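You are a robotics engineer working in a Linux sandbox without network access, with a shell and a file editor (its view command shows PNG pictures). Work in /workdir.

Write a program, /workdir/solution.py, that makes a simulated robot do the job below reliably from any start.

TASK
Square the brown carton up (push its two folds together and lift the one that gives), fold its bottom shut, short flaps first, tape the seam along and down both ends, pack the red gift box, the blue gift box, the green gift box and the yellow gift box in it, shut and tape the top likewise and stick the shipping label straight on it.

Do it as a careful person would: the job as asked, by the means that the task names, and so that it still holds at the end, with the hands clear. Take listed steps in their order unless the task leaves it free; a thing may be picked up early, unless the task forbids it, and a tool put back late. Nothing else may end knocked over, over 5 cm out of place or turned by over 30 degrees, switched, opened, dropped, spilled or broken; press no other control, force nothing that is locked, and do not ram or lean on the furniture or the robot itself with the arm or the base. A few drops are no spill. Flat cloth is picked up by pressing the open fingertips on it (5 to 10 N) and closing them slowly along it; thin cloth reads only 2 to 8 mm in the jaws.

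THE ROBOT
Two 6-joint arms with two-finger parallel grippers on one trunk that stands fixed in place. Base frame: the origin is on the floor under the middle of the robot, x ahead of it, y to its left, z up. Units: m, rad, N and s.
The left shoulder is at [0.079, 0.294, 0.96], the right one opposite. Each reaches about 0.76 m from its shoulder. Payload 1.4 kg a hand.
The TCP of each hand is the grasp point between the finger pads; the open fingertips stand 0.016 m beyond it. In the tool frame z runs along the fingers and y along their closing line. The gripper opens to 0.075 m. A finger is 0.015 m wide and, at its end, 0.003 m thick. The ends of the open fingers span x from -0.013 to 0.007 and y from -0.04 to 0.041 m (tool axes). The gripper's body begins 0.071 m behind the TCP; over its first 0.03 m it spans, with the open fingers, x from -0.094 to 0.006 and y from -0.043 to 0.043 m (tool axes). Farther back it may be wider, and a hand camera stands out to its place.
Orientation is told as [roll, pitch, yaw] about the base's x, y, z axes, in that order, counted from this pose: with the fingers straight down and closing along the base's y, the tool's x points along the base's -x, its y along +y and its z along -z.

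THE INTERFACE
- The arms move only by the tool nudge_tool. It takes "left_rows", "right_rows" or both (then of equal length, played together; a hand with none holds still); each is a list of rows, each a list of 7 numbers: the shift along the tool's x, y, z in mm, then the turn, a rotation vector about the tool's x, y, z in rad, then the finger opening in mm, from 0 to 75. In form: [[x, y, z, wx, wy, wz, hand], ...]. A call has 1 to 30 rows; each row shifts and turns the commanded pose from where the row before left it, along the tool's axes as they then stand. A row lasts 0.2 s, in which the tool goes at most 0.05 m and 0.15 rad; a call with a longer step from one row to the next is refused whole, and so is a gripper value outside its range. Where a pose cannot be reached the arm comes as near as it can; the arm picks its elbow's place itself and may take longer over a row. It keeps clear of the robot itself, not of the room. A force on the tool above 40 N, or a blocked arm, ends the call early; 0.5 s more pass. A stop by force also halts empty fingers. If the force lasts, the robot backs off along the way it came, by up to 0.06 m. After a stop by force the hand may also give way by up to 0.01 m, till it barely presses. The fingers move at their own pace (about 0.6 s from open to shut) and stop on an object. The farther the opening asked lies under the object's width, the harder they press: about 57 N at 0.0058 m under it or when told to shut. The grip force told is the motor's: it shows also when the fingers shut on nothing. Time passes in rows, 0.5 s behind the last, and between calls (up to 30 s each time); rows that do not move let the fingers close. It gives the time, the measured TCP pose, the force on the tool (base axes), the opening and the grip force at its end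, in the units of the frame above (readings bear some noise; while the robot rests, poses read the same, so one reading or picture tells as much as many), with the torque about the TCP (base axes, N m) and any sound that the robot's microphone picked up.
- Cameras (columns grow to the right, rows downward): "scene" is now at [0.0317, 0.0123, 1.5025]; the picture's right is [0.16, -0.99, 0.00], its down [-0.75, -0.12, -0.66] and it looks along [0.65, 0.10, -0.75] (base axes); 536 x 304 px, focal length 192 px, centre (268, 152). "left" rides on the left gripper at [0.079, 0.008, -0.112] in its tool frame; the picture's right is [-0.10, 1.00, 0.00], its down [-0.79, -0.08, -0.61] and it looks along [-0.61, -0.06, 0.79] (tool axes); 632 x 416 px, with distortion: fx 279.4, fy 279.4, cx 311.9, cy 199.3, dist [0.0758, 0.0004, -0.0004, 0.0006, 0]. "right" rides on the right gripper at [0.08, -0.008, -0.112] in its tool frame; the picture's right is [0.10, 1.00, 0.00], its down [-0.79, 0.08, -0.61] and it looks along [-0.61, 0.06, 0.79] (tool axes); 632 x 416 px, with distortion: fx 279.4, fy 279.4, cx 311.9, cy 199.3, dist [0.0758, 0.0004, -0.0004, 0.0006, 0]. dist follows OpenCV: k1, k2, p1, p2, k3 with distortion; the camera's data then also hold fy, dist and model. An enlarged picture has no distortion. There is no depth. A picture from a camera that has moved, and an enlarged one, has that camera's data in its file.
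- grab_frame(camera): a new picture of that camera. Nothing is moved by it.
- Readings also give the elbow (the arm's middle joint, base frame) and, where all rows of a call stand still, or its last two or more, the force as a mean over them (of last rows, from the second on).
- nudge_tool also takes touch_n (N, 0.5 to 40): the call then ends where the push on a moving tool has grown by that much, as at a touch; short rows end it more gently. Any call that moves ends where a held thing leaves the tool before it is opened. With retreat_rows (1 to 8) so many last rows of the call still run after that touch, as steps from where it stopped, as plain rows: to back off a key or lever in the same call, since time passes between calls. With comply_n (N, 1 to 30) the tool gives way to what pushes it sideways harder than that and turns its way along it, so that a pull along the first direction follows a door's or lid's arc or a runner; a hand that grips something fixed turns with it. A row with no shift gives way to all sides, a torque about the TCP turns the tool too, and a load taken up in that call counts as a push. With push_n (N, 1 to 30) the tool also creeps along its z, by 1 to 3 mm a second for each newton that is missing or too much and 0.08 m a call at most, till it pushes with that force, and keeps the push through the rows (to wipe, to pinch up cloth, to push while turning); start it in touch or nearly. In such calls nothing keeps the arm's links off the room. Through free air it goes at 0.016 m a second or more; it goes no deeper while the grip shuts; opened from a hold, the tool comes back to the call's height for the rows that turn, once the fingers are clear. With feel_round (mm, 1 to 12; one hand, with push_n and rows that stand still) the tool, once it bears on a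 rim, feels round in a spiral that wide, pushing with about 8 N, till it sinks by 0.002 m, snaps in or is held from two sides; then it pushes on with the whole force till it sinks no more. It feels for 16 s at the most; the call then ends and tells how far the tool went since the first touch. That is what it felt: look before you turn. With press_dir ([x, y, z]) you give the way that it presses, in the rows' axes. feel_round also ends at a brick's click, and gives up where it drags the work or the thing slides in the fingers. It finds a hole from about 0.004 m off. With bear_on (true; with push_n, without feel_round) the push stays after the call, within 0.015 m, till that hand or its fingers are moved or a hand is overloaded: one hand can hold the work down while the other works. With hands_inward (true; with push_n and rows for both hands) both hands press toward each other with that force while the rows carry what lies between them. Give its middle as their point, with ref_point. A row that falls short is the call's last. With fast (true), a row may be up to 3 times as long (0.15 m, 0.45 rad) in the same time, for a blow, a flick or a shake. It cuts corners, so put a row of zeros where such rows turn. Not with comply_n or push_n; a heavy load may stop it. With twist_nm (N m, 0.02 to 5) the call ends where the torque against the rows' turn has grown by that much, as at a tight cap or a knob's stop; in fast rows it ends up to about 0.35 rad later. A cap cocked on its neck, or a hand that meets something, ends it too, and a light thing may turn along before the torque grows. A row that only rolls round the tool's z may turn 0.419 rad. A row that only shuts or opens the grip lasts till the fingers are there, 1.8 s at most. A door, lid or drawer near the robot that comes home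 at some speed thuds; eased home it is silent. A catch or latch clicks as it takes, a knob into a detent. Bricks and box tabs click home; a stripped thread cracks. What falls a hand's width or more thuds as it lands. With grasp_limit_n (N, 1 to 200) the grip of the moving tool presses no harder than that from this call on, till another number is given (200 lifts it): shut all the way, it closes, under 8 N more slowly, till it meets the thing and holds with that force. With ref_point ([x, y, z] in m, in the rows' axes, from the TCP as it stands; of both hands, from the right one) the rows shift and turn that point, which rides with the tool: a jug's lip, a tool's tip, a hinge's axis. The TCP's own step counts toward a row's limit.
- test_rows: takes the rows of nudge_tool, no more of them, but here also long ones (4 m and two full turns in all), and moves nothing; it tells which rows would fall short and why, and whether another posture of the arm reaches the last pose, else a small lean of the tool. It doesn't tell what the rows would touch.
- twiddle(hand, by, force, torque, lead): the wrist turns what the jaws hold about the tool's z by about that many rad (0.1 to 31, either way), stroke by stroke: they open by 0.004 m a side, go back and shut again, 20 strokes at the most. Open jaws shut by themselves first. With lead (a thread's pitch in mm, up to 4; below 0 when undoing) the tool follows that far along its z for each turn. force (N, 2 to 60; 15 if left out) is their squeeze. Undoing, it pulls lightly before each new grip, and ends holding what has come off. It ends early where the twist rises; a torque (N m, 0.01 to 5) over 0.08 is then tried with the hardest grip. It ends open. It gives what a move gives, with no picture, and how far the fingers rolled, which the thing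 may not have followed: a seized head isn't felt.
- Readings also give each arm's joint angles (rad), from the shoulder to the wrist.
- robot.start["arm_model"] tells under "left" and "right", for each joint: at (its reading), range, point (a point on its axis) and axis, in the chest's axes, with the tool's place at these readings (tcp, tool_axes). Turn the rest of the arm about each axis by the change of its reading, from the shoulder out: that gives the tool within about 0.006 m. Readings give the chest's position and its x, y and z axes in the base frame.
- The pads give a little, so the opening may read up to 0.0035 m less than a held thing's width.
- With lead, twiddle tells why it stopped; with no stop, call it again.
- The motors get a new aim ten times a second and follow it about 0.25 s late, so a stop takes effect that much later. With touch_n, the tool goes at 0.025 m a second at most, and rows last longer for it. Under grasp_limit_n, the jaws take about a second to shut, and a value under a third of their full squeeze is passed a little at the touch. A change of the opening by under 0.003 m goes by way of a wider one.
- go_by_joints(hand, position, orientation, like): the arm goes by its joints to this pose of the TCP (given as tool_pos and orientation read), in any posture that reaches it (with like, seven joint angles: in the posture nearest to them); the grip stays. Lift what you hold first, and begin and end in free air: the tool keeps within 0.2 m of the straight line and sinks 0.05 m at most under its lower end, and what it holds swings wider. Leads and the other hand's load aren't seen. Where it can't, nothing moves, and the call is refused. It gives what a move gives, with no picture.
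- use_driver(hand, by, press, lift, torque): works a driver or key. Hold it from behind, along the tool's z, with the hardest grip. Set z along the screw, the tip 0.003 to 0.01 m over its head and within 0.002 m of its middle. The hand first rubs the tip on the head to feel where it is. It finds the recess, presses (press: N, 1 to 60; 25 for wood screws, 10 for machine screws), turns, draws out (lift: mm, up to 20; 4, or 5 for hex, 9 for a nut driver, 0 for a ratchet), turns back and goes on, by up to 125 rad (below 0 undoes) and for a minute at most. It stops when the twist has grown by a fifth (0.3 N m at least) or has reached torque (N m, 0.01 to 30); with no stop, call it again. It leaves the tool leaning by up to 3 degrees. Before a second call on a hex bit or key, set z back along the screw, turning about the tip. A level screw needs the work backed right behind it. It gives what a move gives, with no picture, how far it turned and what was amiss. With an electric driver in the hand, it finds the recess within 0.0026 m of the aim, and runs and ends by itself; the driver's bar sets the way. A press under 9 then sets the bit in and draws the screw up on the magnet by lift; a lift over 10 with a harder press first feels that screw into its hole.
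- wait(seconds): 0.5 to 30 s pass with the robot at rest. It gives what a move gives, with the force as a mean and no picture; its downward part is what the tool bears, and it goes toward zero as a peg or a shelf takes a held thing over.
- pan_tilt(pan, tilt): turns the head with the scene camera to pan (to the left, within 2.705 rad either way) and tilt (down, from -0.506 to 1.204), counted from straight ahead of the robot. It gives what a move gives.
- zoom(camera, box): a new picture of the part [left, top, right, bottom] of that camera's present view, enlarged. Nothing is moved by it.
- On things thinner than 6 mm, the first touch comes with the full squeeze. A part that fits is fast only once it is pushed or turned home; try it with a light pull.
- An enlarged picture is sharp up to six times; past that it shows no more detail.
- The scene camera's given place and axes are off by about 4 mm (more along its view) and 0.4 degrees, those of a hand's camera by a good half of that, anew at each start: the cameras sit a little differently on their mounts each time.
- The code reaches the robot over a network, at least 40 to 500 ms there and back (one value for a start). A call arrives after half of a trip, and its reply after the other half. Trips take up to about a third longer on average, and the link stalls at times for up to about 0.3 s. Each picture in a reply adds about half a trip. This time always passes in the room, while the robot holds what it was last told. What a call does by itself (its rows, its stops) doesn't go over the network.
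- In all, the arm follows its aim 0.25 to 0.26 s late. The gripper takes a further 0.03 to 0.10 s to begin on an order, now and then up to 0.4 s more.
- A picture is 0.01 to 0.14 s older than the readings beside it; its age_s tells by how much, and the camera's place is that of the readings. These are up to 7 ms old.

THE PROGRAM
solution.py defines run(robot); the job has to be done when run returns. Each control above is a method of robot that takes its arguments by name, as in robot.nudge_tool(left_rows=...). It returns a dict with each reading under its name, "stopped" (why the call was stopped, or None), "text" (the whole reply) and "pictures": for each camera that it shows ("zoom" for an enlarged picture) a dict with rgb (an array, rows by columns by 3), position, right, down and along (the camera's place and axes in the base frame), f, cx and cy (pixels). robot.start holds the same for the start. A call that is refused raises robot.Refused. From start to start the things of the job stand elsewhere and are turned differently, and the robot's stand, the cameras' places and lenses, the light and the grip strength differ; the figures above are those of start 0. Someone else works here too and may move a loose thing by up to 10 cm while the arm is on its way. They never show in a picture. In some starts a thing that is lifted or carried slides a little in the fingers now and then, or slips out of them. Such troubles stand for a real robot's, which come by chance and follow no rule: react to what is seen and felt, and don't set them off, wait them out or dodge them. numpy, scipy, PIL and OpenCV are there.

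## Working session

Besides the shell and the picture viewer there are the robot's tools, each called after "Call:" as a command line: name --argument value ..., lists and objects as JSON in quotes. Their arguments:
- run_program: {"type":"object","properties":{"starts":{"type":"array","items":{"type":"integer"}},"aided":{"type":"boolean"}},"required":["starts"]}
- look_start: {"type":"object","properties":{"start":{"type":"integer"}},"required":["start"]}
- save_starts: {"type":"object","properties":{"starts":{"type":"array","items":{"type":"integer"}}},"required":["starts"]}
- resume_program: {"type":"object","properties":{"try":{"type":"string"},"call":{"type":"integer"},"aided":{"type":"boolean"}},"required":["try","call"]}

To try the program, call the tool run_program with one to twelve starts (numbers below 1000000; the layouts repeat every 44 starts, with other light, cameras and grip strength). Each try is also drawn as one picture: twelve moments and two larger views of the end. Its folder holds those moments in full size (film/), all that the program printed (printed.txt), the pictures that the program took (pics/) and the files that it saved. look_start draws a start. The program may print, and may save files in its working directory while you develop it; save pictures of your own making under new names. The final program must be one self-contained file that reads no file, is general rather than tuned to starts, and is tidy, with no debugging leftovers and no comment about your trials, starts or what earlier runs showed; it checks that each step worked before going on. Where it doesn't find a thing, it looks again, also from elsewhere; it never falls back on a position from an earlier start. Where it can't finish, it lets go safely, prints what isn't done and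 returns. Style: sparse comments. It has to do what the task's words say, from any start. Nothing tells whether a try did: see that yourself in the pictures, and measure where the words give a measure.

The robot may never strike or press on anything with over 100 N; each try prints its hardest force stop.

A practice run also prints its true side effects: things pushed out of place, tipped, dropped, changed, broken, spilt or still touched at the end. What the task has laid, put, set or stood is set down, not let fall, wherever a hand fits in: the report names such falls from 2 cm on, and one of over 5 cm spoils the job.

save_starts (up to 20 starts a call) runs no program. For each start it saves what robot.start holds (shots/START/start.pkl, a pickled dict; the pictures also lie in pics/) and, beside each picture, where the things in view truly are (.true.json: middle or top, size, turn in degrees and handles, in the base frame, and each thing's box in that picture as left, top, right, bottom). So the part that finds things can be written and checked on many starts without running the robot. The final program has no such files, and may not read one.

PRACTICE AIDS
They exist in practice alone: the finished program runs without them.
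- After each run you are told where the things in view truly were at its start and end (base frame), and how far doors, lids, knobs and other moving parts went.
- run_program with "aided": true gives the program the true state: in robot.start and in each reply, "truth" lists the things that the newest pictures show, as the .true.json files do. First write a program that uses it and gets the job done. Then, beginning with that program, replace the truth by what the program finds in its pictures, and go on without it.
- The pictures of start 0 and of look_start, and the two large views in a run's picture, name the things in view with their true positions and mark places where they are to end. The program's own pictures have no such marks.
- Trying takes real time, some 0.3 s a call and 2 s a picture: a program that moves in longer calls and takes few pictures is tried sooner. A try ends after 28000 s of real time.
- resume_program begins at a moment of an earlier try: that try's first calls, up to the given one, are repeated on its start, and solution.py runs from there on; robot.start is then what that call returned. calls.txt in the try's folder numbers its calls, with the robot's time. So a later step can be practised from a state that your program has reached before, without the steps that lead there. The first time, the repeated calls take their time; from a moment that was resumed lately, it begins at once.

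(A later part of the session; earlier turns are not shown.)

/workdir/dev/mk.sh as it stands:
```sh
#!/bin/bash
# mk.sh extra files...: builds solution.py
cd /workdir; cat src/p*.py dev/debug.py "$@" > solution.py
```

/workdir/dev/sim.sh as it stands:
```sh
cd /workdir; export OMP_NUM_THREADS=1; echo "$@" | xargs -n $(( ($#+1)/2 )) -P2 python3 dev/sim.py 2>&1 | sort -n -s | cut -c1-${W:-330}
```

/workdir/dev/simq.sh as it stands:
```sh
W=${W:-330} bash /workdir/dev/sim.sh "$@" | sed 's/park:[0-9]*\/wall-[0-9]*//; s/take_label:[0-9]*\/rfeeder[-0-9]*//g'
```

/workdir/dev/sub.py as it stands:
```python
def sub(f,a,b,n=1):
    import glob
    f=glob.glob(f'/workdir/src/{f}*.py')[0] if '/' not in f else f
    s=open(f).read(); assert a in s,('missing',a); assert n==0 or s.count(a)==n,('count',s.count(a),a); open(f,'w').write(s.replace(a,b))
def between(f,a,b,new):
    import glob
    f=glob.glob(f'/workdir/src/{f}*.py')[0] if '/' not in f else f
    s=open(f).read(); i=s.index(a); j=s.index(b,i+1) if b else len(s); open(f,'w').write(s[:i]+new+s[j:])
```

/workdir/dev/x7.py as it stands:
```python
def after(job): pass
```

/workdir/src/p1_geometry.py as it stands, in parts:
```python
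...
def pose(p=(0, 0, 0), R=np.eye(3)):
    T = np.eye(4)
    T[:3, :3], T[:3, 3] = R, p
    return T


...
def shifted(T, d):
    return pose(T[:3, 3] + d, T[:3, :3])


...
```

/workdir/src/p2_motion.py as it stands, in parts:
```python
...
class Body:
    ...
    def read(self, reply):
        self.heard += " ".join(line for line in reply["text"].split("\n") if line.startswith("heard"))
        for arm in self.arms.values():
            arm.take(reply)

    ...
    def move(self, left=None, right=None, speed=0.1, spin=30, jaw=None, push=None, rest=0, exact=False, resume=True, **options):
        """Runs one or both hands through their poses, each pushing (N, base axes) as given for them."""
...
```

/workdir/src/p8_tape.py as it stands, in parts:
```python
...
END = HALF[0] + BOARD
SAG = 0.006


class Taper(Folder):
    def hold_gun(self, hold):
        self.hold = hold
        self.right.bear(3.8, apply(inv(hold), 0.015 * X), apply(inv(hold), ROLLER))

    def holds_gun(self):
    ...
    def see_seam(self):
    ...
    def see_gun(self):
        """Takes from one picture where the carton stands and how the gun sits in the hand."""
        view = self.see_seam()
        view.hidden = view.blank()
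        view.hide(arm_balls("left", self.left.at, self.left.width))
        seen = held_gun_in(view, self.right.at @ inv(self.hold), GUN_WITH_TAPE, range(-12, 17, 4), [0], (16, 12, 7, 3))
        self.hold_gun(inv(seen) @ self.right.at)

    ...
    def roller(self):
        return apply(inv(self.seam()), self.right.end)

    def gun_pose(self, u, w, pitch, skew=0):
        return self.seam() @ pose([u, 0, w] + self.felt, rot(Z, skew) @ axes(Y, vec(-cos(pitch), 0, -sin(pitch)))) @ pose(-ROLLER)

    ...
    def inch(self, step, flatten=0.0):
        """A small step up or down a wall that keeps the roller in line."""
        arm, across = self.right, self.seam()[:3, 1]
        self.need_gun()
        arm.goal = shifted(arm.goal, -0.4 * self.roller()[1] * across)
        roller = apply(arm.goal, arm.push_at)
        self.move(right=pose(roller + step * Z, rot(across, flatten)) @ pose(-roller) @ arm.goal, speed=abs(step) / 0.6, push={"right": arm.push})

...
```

View /tmp/a.png

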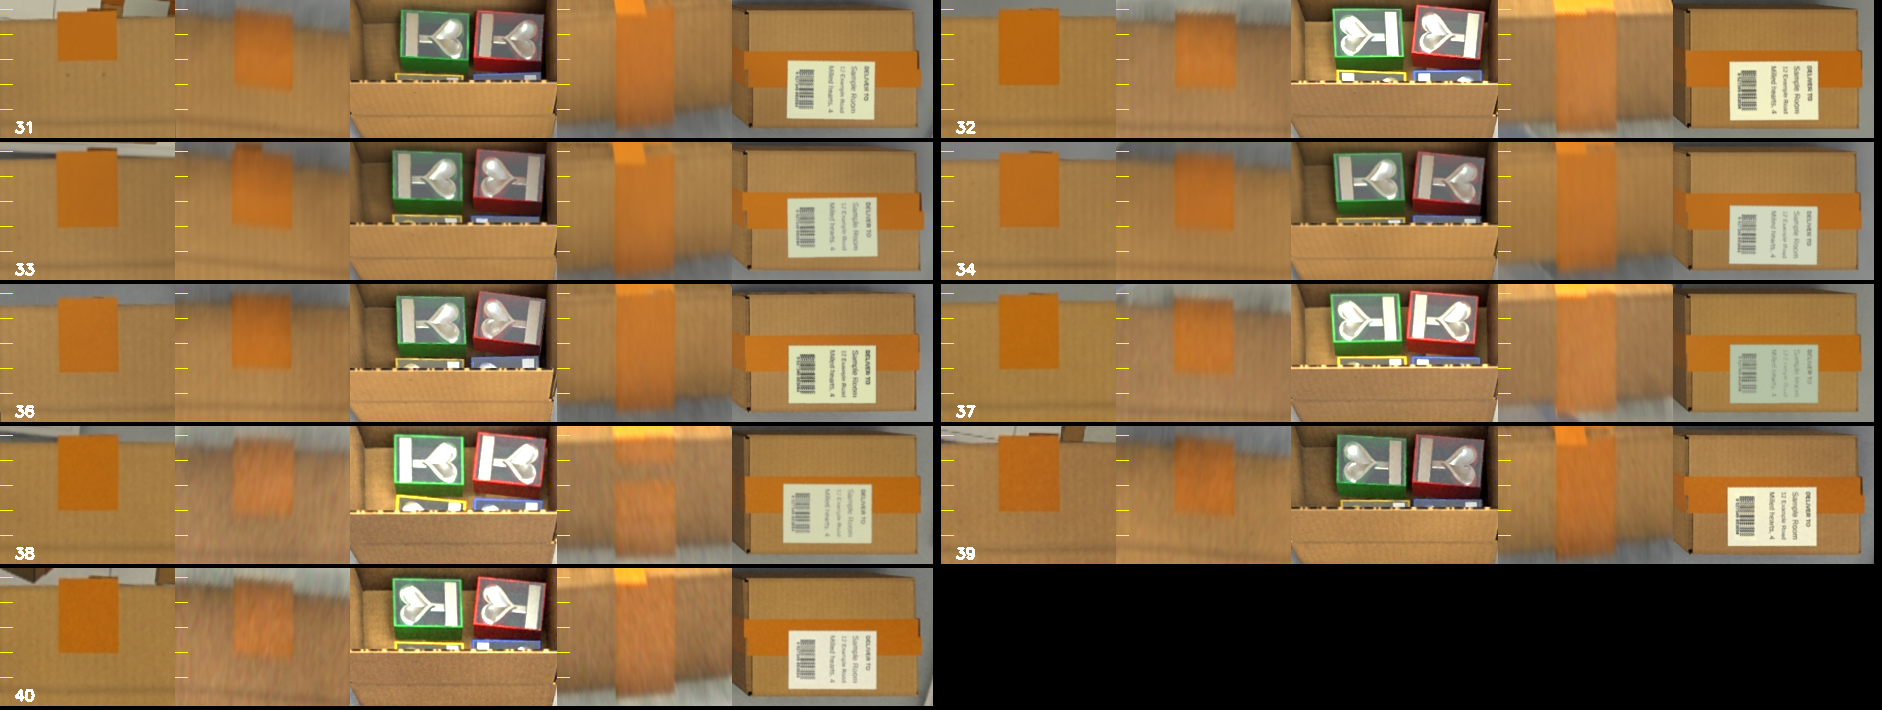

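```bash
cd /workdir; cat > dev/t3.py <<'E'
# tails by the believed roller place, with sounds
import re,sys,glob
for d in sorted(glob.glob(f'/workdir/runs/{sys.argv[1]}_start{sys.argv[2] if len(sys.argv)>2 else "*"}'),key=lambda d:int(d.split('start')[1])):
    o=[]; last=None
    for l in open(d+'/notes.txt'):
        m=re.search(r'#\d+ (\w+):\d+ \(([-\d ]+)\) p(\d+)',l)
        if not m: continue
        b=m[2].split(); ev='S'*l.count('snap')+'*'*l.count('rip'); s=b[2]+ev
        if m[1]=='fly_roller':
            if any('[' in x for x in o): print(d.split('start')[1].ljust(2),*o,'>'+ev)
            o=[f"{'far' if int(b[0])<0 else 'near'}"]
        elif m[1]=='press_tail': o.append(f'[{s}]')
        elif m[1]=='run_roller': o.append(f'p{m[3]}:{s}')
        elif s!=last: o.append(s)
        last=s
E
python3 dev/t3.py 064; python3 - <<'E'
import glob,json
from PIL import Image
im=[Image.open(f) for f in ('/workdir/runs/064_start31/pics/286_zoom.png','/workdir/runs/064_start31/pics/063_zoom.png')]
M=Image.new('RGB',(1072,304)); M.paste(im[0],(0,0)); M.paste(im[1],(536,0)); M.save('/tmp/b.png')
E
```

```text
31 far [-23*] -24* -28 -34 -37 -40 -44* -40* -33 -26 -21* -12 >
31 near [-16*] -19* -20 -21 -24 -27 -30 -31 -35 -38 -43 -46 -48 p42:-47 p46:-48 p50:-47S >
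31 far [-16*] -15 -21 -28* -34 -37 -39 -44* -45 -38* -30 -25 -17* -10 >
31 near [-16*] -20* -22 -25 -28 -30 -33 -36 -39* p42:-38* p46:-36 p50:-35S >
32 far [-19*] -26* -27 -29 -32 -35 -38 -39* -39 -31* -22 -15* -11 >
32 near [-18*] -19 -21* -24 -27 -29 -32 -35 -39 -41* p43:-43 p46:-42 p51:-41S >
32 far [-22*] -17 -21 -26* -30 -33 -42 -49* -37* -30 -23* -15 >
32 near [-19*] -22* -25 -28 -31 -33 -35 -39 -41* p45:-41* p47:-40S >
33 far [-24*] -29 -30 -34 -34* -36 -28* -22 -14* -11 8 >*
33 near [-19*] -21 -25* -26 -28 -31 -32 -38 -40 -42 -47* p42:-47 p46:-47 p49:-42S >
33 far [-18*] -29 -30 -36 -35 -37 -49S** -48 -39S* -32* -26 -18* >*
33 near [-23] -27* -28 -32 -33 -37 -40 -43 -46 -49 p44:-49SS*** >
34 far [-23*] -28 -31* -27* -22 -19 -8* >
34 near [-19*] -21 -23 -26 -29 -31 -34 -37* p42:-39 p46:-37 p50:-36S >
34 far [-19*] -21 -25 -29 -30 -36* -34* -26 -21 -14* -6 >
34 near [-16*] -17 -18 -21 -23* -25 -29 -32 -35 -38 -42 -44 -47 p41:-45* p45:-44 p49:-43S >
35 far [-21*] -21 -24 -27 -32 -34 -37* -38 -32* -23 -17 -8* >
35 near [-22*] -23 -25 -29 -31 -34 -37* p42:-36 p45:-37 p50:-36S >
35 far [-20*] -23* -26 -29 -31 -33 -35 -36 -39 -40 -41 -42 -55S** -58* -52* -44S* -38* -31 -24 >
35 near [-19*] -20 -26 -29 -31 -34 -37 -40* p42:-39 p46:-39 p49:-38S >
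36 far [-23*] -29 -32 -34 -40* -39 -32* -30 -18 -10* >
36 near [-19*] -21 -23 -24* -28 -29 -32 -35 -38 -43 -45* p42:-45 p46:-47 p50:-48S >
36 far [-23*] -37 -35 -36 -40* -35* -30 -23 -16* -9 >
36 near [-21] -24* -27 -29 -31 -34 -39 -41 -43* p44:-42* p46:-41 p50:-40S >
37 far [-19*] -29 -30 -34 -36 -39* -36* -31 -23 -20 -9* >
37 near [-18] -20* -21 -23 -27 -30 -32 -36 -37 -40* p42:-41 p45:-40 p50:-41S >
37 far [-27*] -27 -29 -30 -37 -38 -41* -39* -31 -24 -18* -14 >
37 near [-20*] -19 -23* -24 -29 -32 -34 -36 -40 -42 -45 -48 p44:-49SS** >
38 far [-20*] -22 -23 -25 -30 -33 -32 -38* -38 -32* -28 -19 -13* -3 >
38 near [-16*] -17 -18 -21 -23 -24 -27 -31 -33 -36* p42:-35 p45:-34 p49:-34S >
38 far [-19*] -19 -22* -21 -20 -21 -31 -32 -25 -17* -17 6 >
38 near [-14*] -16 -18 -22 -23 -28 -30 -33 -36 -41 -43 -46 p43:-43SS** >
39 far [-21*] -25 -31 -32* -31* -29 -18 -11* -5 >
39 near [-19*] -20* -22 -25 -28 -32 -36 -38 -40* p42:-40 p46:-40 p50:-41S >
39 far [-21*] -27 -29 -31 -33 -34 -38* -40 -36 -25* -23 -14* -7 >
39 near [-18*] -19 -20 -24* -26 -30 -31 -34 -35 -41 -43 -45 -48 p43:-49* p47:-48SSS** >
40 far [-25*] -25 -31 -33 -36 -38* -40 -31* -25 -18* -15 -6 >
40 near [-15*] -18* -20 -25 -27 -29 -30 -32 -38 -40* p42:-37* p46:-38* p50:-38S >
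40 far [-19*] -25* -40* -29* -20* -14 -7 >
40 near [-18*] -19* -23 -26 -28 -32 -35 -37 -40* p44:-40 p46:-40 p50:-39S >
```

```bash
cd /workdir; sed -n '/== 18 /,/== 19 /p' runs/064_start38/notes.txt | tail -26 | cut -c1-120; cat > dev/t4.py <<'E'
import re,sys,glob
for d in sorted(glob.glob(f'/workdir/runs/{sys.argv[1]}_start*'),key=lambda d:int(d.split('start')[1])):
    o=[]; last=None
    for l in open(d+'/notes.txt'):
        m=re.search(r'#\d+ (\w+):\d+ \(([-\d ]+)\) p(\d+)',l)
        if not m: continue
        t=re.search(r'T\(([-\d ]+)\)',l); t=t[1].split() if t else ['0']*3
        b=m[2].split(); ev='S'*l.count('snap')+'*'*l.count('rip'); s=f'{-int(b[2])}/{-int(t[2])}'+ev
        if m[1]=='fly_roller':
            if any('[' in x for x in o) and o[0]==sys.argv[2]: print(d.split('start')[1].ljust(2),*o[1:],'>'+ev)
            o=[f"{'far' if int(b[0])<0 else 'near'}"]
        elif m[1]=='press_tail': o.append(f'[{s}]')
        elif m[1]=='run_roller': o.append(f'p{m[3]}:{s}')
        elif s!=last: o.append(s)
        last=s
E
python3 dev/t4.py 063 near
```

```text
   hold (-41 -18 -24) 23
 #499 run_roller:1658 (58 -3 8) p42 d(8 -0) T  rip
 #500 run_roller:1658 (77 -4 8) p41 d(8 1) T  rip
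 #501 run_roller:1658 (89 -1 8) p40 d(7 2) T 
 #502 run_roller:1658 (103 -1 8) p39 d(8 2) T  rip
 #503 fly_roller:1672 (143 -6 -21) p41 d(0 0) T 
 #504 bear_down:1675 l(438 41 833) e(-9 7 -8) F(-1 4 17) w40 
 #505 press_tail:1690 (120 -0 -14) p41 d(0 0) T  rip
 #507 inch:1683 (121 0 -16) p41 d(0 0) T 
 #508 inch:1683 (120 0 -18) p40 d(0 0) T 
 #509 inch:1683 (120 0 -22) p40 d(0 0) T 
 #510 inch:1683 (120 0 -23) p40 d(0 0) T 
 #511 inch:1683 (120 0 -28) p40 d(0 0) T 
 #512 inch:1683 (120 1 -30) p40 d(0 0) T 
 #513 inch:1683 (120 -0 -33) p40 d(0 0) T 
 #514 inch:1683 (121 -1 -36) p40 d(0 0) T 
 #515 inch:1683 (120 -0 -41) p40 d(0 0) T 
 #516 inch:1683 (121 -0 -43) p40 d(0 0) T 
 #517 inch:1683 (121 -0 -46) p40 d(0 0) T 
 #518 run_roller:1658 (120 0 -43) p43 d(0 0) T  snap, rip, snap, rip
 #519 bear_down:1675 l(438 41 833) e(-9 7 -9) F(-3 4 17) w40 
 #520 fly_roller:1672 (155 -2 30) p44 d(0 0) T 
 #521 tape_seam:1768 l(447 36 879) e(1 2 -2) F(0 0 -0) w40 
 #522 park:919 l(343 358 1161) e(-2 -2 -3) F(1 -1 -2) w40 
 #523 tape_seam:1770 r(390 8 909) e(-9 2 -6) F(-3 1 -5) w22  snap
== 19 lay the tape gun down after the top @524 1092s
21 [16/18*] 18/20* 21/25 23/26 26/28 27/30 31/34 34/37 36/38 38/41* p41:38/39* p45:38/39 p50:37/39S* >
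21 [14/14*] 14/17 19/21 20/22* 23/25 28/29 30/32 33/36 36/36 39/40* p42:37/37* p46:36/37 p50:36/38S >
22 [17/19] 21/24* 23/27 25/29 28/32 31/35 34/38 36/39 37/40 39/42* p42:37/40* p46:37/39 p49:36/38S >
22 [16/17*] 18/21 21/24 25/27 27/30 31/34 34/36 36/39* p44:35/37 p46:34/36 p50:34/36S >
45 [21/27*] 23/29 24/31 25/31 28/34 30/37 34/41* p42:34/39 p46:33/39* p50:32/37S >
45 [18/18*] 22/24* 25/27 28/30 30/33 34/36 37/39 40/42 43/45 46/48 49/50 p45:52/53S* >
47 [19/26] 21/28* 23/31 26/34 28/35 33/39 36/42* p42:37/43 p46:35/41 p50:35/41S >
47 [19/22*] 19/23 22/25 24/26 27/30 30/34 33/36 37/40 40/43 44/46 46/49 50/53 p42:49/53S* >
49 [16/17] 17/19* 22/21* 22/23 25/26 28/28 30/32 34/35 37/38 40/42* p42:41/41 p46:40/41S >
49 [12/8*] 15/14 18/17 19/17 22/20 25/23* 28/26 32/31 34/32 38/37 40/38 44/41 47/46* p44:48/45 p46:48/44S >
60 [22/29*] 23/30 27/34 29/37 32/40 34/41* p43:36/44 p47:34/41 p51:33/40S >
60 [18/23*] 18/24 21/27 24/29 27/34 31/37 34/40 36/43* p43:37/41 p47:35/40 p50:34/39S >
62 [16/18] 18/19* 22/23* 23/26 26/27 28/30 32/35 35/36 38/40 41/43* p43:42/43 p47:41/42 p50:40/40S >
62 [11/9*] 12/12 13/14 15/15 18/17 21/20 25/25 29/27 31/31 33/32 38/36 39/39 44/43 47/45 p44:45/43* p46:44/43 p50:44/42S >
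67 [17/18] 21/21* 25/26 29/30 31/31 33/34 36/36 38/39 40/41* p43:45/46 p47:44/45S >
67 [14/11*] 15/14 18/18 21/21* 23/23 26/25 29/28 32/33 35/35 39/40 42/44* p44:42/41 p47:42/40S* >
68 [14/10*] 16/12 18/15 19/16 23/19* 27/24 28/27 31/28 34/30 36/34 39/37 43/40 47/44 p42:47/44* p46:46/43 p50:44/42S >
68 [17/13*] 18/15 19/16 21/18 23/21 26/22 29/25 33/29 35/31 39/34 41/38 45/42 48/45 p42:48/43* p46:46/43S >
```

View /tmp/b.png

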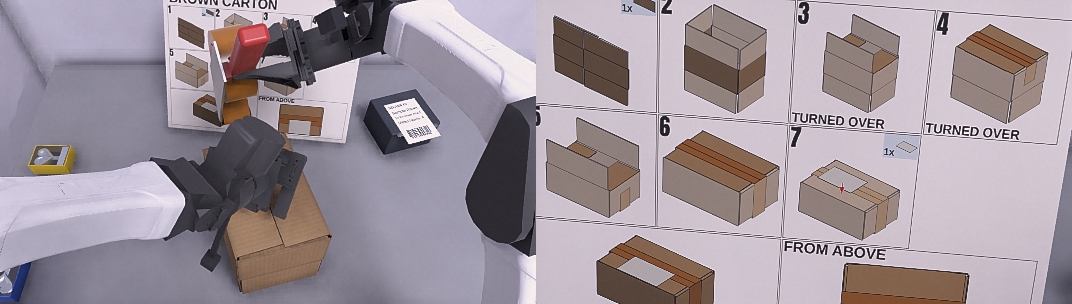

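```bash
cd /workdir; sed -n '/^class Arm/,/^class Body/p' src/p2_motion.py; cat > dev/t5.py <<'E'
import re,sys,glob,numpy as np
R={}
for d in sorted(glob.glob('/workdir/runs/06[13]_start*')+glob.glob('/workdir/runs/059_start*')):
    o=[]; face='bot'
    for l in open(d+'/notes.txt'):
        if l.startswith('== 18'): face='top'
        m=re.search(r'#\d+ (\w+):\d+ \(([-\d ]+)\) p(\d+).*T\(([-\d ]+)\)',l)
        if not m: continue
        b=list(map(int,m[2].split())); t=list(map(int,m[4].split()))
        if m[1]=='press_tail': o=[]
        if m[1] in('press_tail','inch'): o.append((*b,*t,int(m[3]),'rip' in l))
        elif o:
            a=np.array(o,float); a=a[:a[:,5].argmin()+1]; o=[]
            if len(a)<2: continue
            s=''
            for c in (-20,-40):
                if a[0,5]>c+2 and a[-1,5]<c-3: s+='Y' if a[1:][(a[1:,5]<c+3)&(a[1:,5]>c-9),7].any() else 'n'
                elif a[0,5]>c+2 and a[-1,5]<c+2 and a[-1,7]: s+='Y'
                else: s+='-'
            R.setdefault((face,'far' if a[0,0]<0 else 'near'),[]).append((round(abs(a[:,0]).mean()-126),f"{s}(u{abs(a[1:,3]).mean()-126:.0f} v{a[:,4].mean():.0f})"))
for k,v in R.items(): print(k,' '.join(f'{a}:{b}' for a,b in sorted(v)))
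E
python3 dev/t5.py
```

```text
class Arm:
    """Turns wanted poses and pushes into commands for soft joints with friction, play and false zeros."""

    def __init__(self, side, reading):
        self.side = side
        self.base, self.offset = np.eye(4), np.zeros(6)
        self.q, self.slack = np.zeros(6), np.zeros(6)
        self.jaw = 75.0
        self.bear()
        self.take(reading)
        self.relax()
        self.command = self.told

    def bear(self, weight=0.0, weight_at=FINGERTIP, push_at=FINGERTIP):
        self.weight, self.weight_at, self.push_at = weight, weight_at, push_at

    def take(self, reading):
        R = Rotation.from_euler("xyz", reading[self.side + "_orientation"]).as_matrix() @ DOWN
        self.told = pose(reading[self.side + "_tool_pos"], R)
        q = joints_for(self.side, self.told)
        self.q, self.slack = q, np.clip(self.slack + self.q - q, -PLAY, PLAY)
        self.angles = [float(a) for a in reading[self.side + "_joint angles"]]
        self.width = reading[self.side + "_width"] * 1000

    @property
    def at(self):
        return self.base @ fk(self.side, self.q + self.slack + self.offset)

    @property
    def end(self):
        return apply(self.at, self.push_at)

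    @property
    def miss(self):
        return self.end - apply(self.goal, self.push_at)

    def joints(self, T):
        return joints_for(self.side, inv(self.base) @ T) - self.offset

    def margin(self, *poses):
        """What the joints have to spare (rad). Beyond the stretched arm's reach it falls with the distance."""
        q = np.array([self.joints(T) for T in poses])
        spare = np.minimum(q - LIMITS[:, 0], LIMITS[:, 1] - q)
        for k in np.flatnonzero(q[:, 2] < LIMITS[2, 0]):
            spare[k, 2] = -3 * apart(self.base @ fk(self.side, np.clip(q[k], *LIMITS.T) + self.offset), poses[k])[0]
        camera_off_trunk = room(np.array([apply(T, [0.09, 0, -0.122]) for T in poses]), TRUNK) - 0.033
        return min(spare.min(), 6 * camera_off_trunk)

    def eased(self, T, spare=0.1):
        """The pose itself, or the least pitched one with the same fingertip place that the arm can take."""
        across = turn(-SIDE[self.side] * self.joints(T)[0] * Z) @ Y
        best, most = T, -np.inf
        for angle in sorted(range(-70, 41, 2), key=abs):
            other = tip(apply(T, FINGERTIP), rot(across, angle) @ T[:3, :3])
            if (margin := self.margin(other)) > spare:
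                return other
            if margin > most + 0.005:
                best, most = other, margin
        return best

    def relax(self):
        self.lead, self.push = np.zeros(6), np.zeros(3)
        self.command, self.goal = self.aim(self.q, self.push), self.at

    def give(self, q, push):
        R = fk(self.side, q)[:3, :3]
        lift = self.weight * Z
        wrench = np.r_[push + lift, np.cross(R @ self.push_at, push) + np.cross(R @ self.weight_at, lift)]
        return jacobian(self.side, q).T @ wrench / STIFFNESS if wrench.any() else np.zeros(6)

    def aim(self, q, push):
        """The command for these joint angles. The friction of shoulder and elbow grows with what they bear."""
        upper, *frames = links(self.side, q)
        reach = np.array([(T - upper)[:3, 3] for T in frames]) @ np.cross(upper[:3, 1], Z)
        give = self.give(q, push)
        borne = vec(0, reach @ [0.15, 0.19, 0.07] - give[1], 0.07 - give[2], 0, 0, 0)
        return fk(self.side, np.clip(q + give + self.lead * (FRICTION + 0.19 * abs(borne)), LIMITS[:, 0] + 0.01, LIMITS[:, 1] - 0.01))

    def row(self, T, push, relax=False):
        q = self.joints(T)
        step = q - self.joints(self.goal)
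        self.lead = np.zeros(6) if relax else np.clip(self.lead + np.clip(step / 0.003, -0.7, 0.7), -1, 1)
        d = inv(self.command) @ self.aim(q, push)
        d = blend(np.eye(4), d, 1 / max(1.0, norm(d[:3, 3]) / 0.049, norm(turn_of(d[:3, :3])) / 0.148))
        self.command, self.goal, self.push = self.command @ d, T, push
        return [*(d[:3, 3] * 1000).tolist(), *turn_of(d[:3, :3]).tolist(), self.jaw]

    def command_before(self, rows):
        T = self.command
        for row in reversed(rows):
            T = T @ inv(pose(np.divide(row[:3], 1000), turn(np.array(row[3:6]))))
        return T


def as_paths(left, right):
    return {s: [p] if isinstance(p, np.ndarray) else list(p) for s, p in zip(SIDE, (left, right)) if p is not None}


class Body:
('bot', 'far') -7:-Y(u-1 v-1) -7:-Y(u-2 v-4) -6:-Y(u-1 v-7) -6:-Y(u-2 v10) -6:-Y(u-2 v4) -5:--(u-1 v4) -5:-Y(u-1 v-6) -5:-Y(u-1 v4) -5:-Y(u-2 v0) -5:-Y(u-2 v2) -5:-Y(u-2 v3) -5:YY(u-2 v1) -5:nY(u-1 v1) -4:-Y(u-1 v-10) -4:-Y(u-1 v3) -3:-Y(u-1 v-2) -3:YY(u-1 v1) -3:YY(u-1 v3) -2:-Y(u-1 v-1) -2:-Y(u-2 v-3) -2:-Y(u-2 v4) -1:-Y(u-2 v0) 0:-Y(u-1 v0) 1:YY(u-2 v-0) 2:-Y(u-1 v4) 4:YY(u-1 v1)
('bot', 'near') -9:-Y(u1 v-9) -9:YY(u0 v-11) -9:Yn(u1 v-12) -9:Yn(u1 v-7) -8:-Y(u1 v-6) -8:YY(u0 v-11) -8:YY(u0 v-9) -7:-Y(u0 v-5) -7:-Y(u1 v-11) -7:-Y(u1 v-9) -7:YY(u0 v-10) -7:YY(u1 v-2) -7:Yn(u1 v-6) -6:-Y(u0 v-8) -6:-Y(u1 v-11) -6:Yn(u1 v-6) -5:-Y(u0 v-7) -5:-Y(u1 v-10) -5:-Y(u1 v-6) -5:-Y(u1 v-7) -5:-Y(u1 v-8) -5:-Y(u1 v-8) -4:-Y(u0 v-5) -4:-Y(u1 v-8) -3:-Y(u1 v-6) -3:-Y(u2 v-6) -2:-Y(u1 v-3)
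('top', 'far') -7:-n(u-2 v-30) -5:-n(u-0 v-1) -5:n-(u-8 v-100) -4:--(u-1 v-33) -4:-Y(u-1 v3) -3:-Y(u-0 v-2) -3:-Y(u0 v6) -3:Y-(u-1 v1) -2:-Y(u-1 v2) -2:-Y(u-2 v3) -2:-Y(u0 v2) -2:-Y(u1 v10) -1:--(u-1 v1) -1:-Y(u0 v1) -1:YY(u-1 v3) 0:--(u0 v5) 0:-Y(u-1 v-1) 0:-Y(u-1 v3) 0:-Y(u-1 v3) 0:-n(u-2 v5) 3:-Y(u-1 v-1) 3:-Y(u-1 v1) 4:--(u-1 v1) 4:-Y(u-1 v0) 5:-Y(u-1 v6)
('top', 'near') -10:-Y(u0 v-4) -9:YY(u0 v-4) -9:Yn(u0 v-1) -9:Yn(u0 v-4) -8:YY(u0 v-6) -8:YY(u0 v-8) -8:nn(u1 v-8) -7:-Y(u0 v-7) -7:YY(u0 v-5) -7:Yn(u0 v-8) -7:Yn(u1 v-3) -7:Yn(u1 v-5) -6:-Y(u1 v-5) -6:-n(u-0 v-6) -6:YY(u1 v-11) -6:YY(u1 v-4) -6:nn(u0 v-3) -6:nn(u0 v-7) -5:nY(u1 v-7) -4:-Y(u1 v-2) -4:-n(u0 v-9) -4:nY(u0 v-6)
```

```bash
cd /workdir; cat > dev/t6.py <<'E'
import re,sys,glob,numpy as np
R={}
for d in sorted(sum((glob.glob(f'/workdir/runs/{r}_start*') for r in sys.argv[1:]),[])):
    face='bot'
    if 'FAILED tape' in open(d+'/notes.txt').read(): continue
    for l in open(d+'/notes.txt'):
        if l.startswith('== 18'): face='top'
        m=re.search(r'#\d+ (\w+):\d+ \(([-\d ]+)\) p(\d+).*T\(([-\d ]+)\)',l)
        if not m: continue
        b=list(map(int,m[2].split())); t=list(map(int,m[4].split()))
        R.setdefault((face,int(np.clip(round(b[0]/60),-2,2)) if b[2]>-5 else 3*int(np.sign(b[0])),m[1]),[]).append((b[1],t[1]))
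for k in sorted(R):
    a=np.array(R[k])
    if len(a)>8: print(*k,len(a),f'bel {a[:,0].mean():.1f} true {a[:,1].mean():.1f} sd {a[:,1].std():.1f} [{a[:,1].min()} {a[:,1].max()}]')
E
python3 dev/t6.py 059 061 063
```

```text
bot -3 fly_roller 20 bel 0.7 true -1.6 sd 5.0 [-13 6]
bot -3 inch 214 bel -0.4 true 0.8 sd 3.5 [-10 8]
bot -3 press_tail 20 bel -0.6 true -1.6 sd 4.9 [-12 4]
bot -2 fly_roller 40 bel 2.8 true 0.9 sd 4.0 [-14 8]
bot -2 run_roller 23 bel 3.0 true -1.7 sd 4.5 [-14 5]
bot -1 run_roller 77 bel 1.7 true 0.9 sd 2.7 [-14 5]
bot 0 run_roller 60 bel -0.1 true 0.4 sd 2.2 [-5 4]
bot 1 run_roller 63 bel -0.5 true -3.8 sd 4.0 [-13 4]
bot 2 fly_roller 20 bel 2.1 true -4.0 sd 3.2 [-11 2]
bot 2 run_roller 37 bel -0.8 true -5.9 sd 2.9 [-12 1]
bot 3 fly_roller 20 bel 3.0 true -2.9 sd 3.0 [-8 5]
bot 3 inch 180 bel 0.4 true -8.2 sd 3.0 [-14 3]
bot 3 press_tail 20 bel 4.5 true -3.2 sd 2.9 [-9 4]
bot 3 run_roller 57 bel 1.9 true -6.1 sd 3.2 [-12 2]
top -3 fly_roller 17 bel 1.6 true 3.5 sd 3.4 [-2 9]
top -3 inch 195 bel -0.7 true 2.5 sd 2.7 [-3 8]
top -3 press_tail 17 bel -0.9 true 2.1 sd 3.0 [-2 9]
top -2 fly_roller 34 bel 1.6 true 3.3 sd 2.9 [-2 11]
top -2 run_roller 25 bel 2.0 true 1.0 sd 1.9 [-2 6]
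top -1 run_roller 60 bel 1.0 true 1.4 sd 1.6 [-3 5]
top 0 run_roller 51 bel -0.4 true -0.8 sd 2.1 [-6 3]
top 1 run_roller 58 bel -0.6 true -3.4 sd 2.9 [-12 3]
top 2 fly_roller 17 bel 1.1 true -4.2 sd 3.5 [-11 1]
top 2 run_roller 27 bel -0.9 true -4.5 sd 3.1 [-12 0]
top 3 fly_roller 17 bel 0.4 true -5.3 sd 3.6 [-13 2]
top 3 inch 176 bel 0.4 true -5.4 sd 2.8 [-13 1]
top 3 press_tail 17 bel 3.0 true -3.1 sd 3.7 [-10 3]
top 3 run_roller 39 bel 2.0 true -5.5 sd 2.7 [-11 -1]
```

```bash
cd /workdir; cat > /tmp/e.py <<'E'
exec(open('/workdir/dev/sub.py').read())
sub('p8_','''SAG = 0.006

''','''SAG = 0.006


def sway(u):
    """How far the loaded wrist gives way sideways as the roller nears the robot."""
    return np.interp(u, (0.02, 0.1), (0, 0.0055))

''')
sub('p8_','''pose([u, 0, w] + self.felt,''','''pose([u, sway(u), w] + self.felt,''')
sub('p8_','''        arm.goal = shifted(arm.goal, -0.4 * self.roller()[1] * across)
''','''        u, v, _ = self.roller()
        arm.goal = shifted(arm.goal, 0.4 * (sway(u) - v) * across)
''')
sub('p8_','''        self.see_seam()
        for _ in range(20):''','''        if end > 0:
            self.move(right=shifted(on_wall, np.clip(arm.miss @ out, -0.01, 0) * out), speed=0.02, push={"right": -5 * out})
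        self.see_seam()
        for _ in range(20):''')
E
python3 /tmp/e.py; bash dev/simq.sh 0 3 13 21 ; bash dev/mk.sh dev/x7.py
```

```text
0 [ 0.42 -0.07] rg []TrbgyT 1046s 384c cpu10   
3 [ 0.42 -0.07] y ['green']GgTrbgyT 1066s 389c cpu11  start_long_flap:270/arms11  
13 [ 0.4  -0.05] ygr []TrbgyT 1078s 393c cpu11  fly_roller:186/Gfit-2 inch:198/Gfit-10  
21 [ 0.4  -0.07] yG ['green']GgTrbgyT 1083s 396c cpu14   start_long_flap:270/arms11  
```

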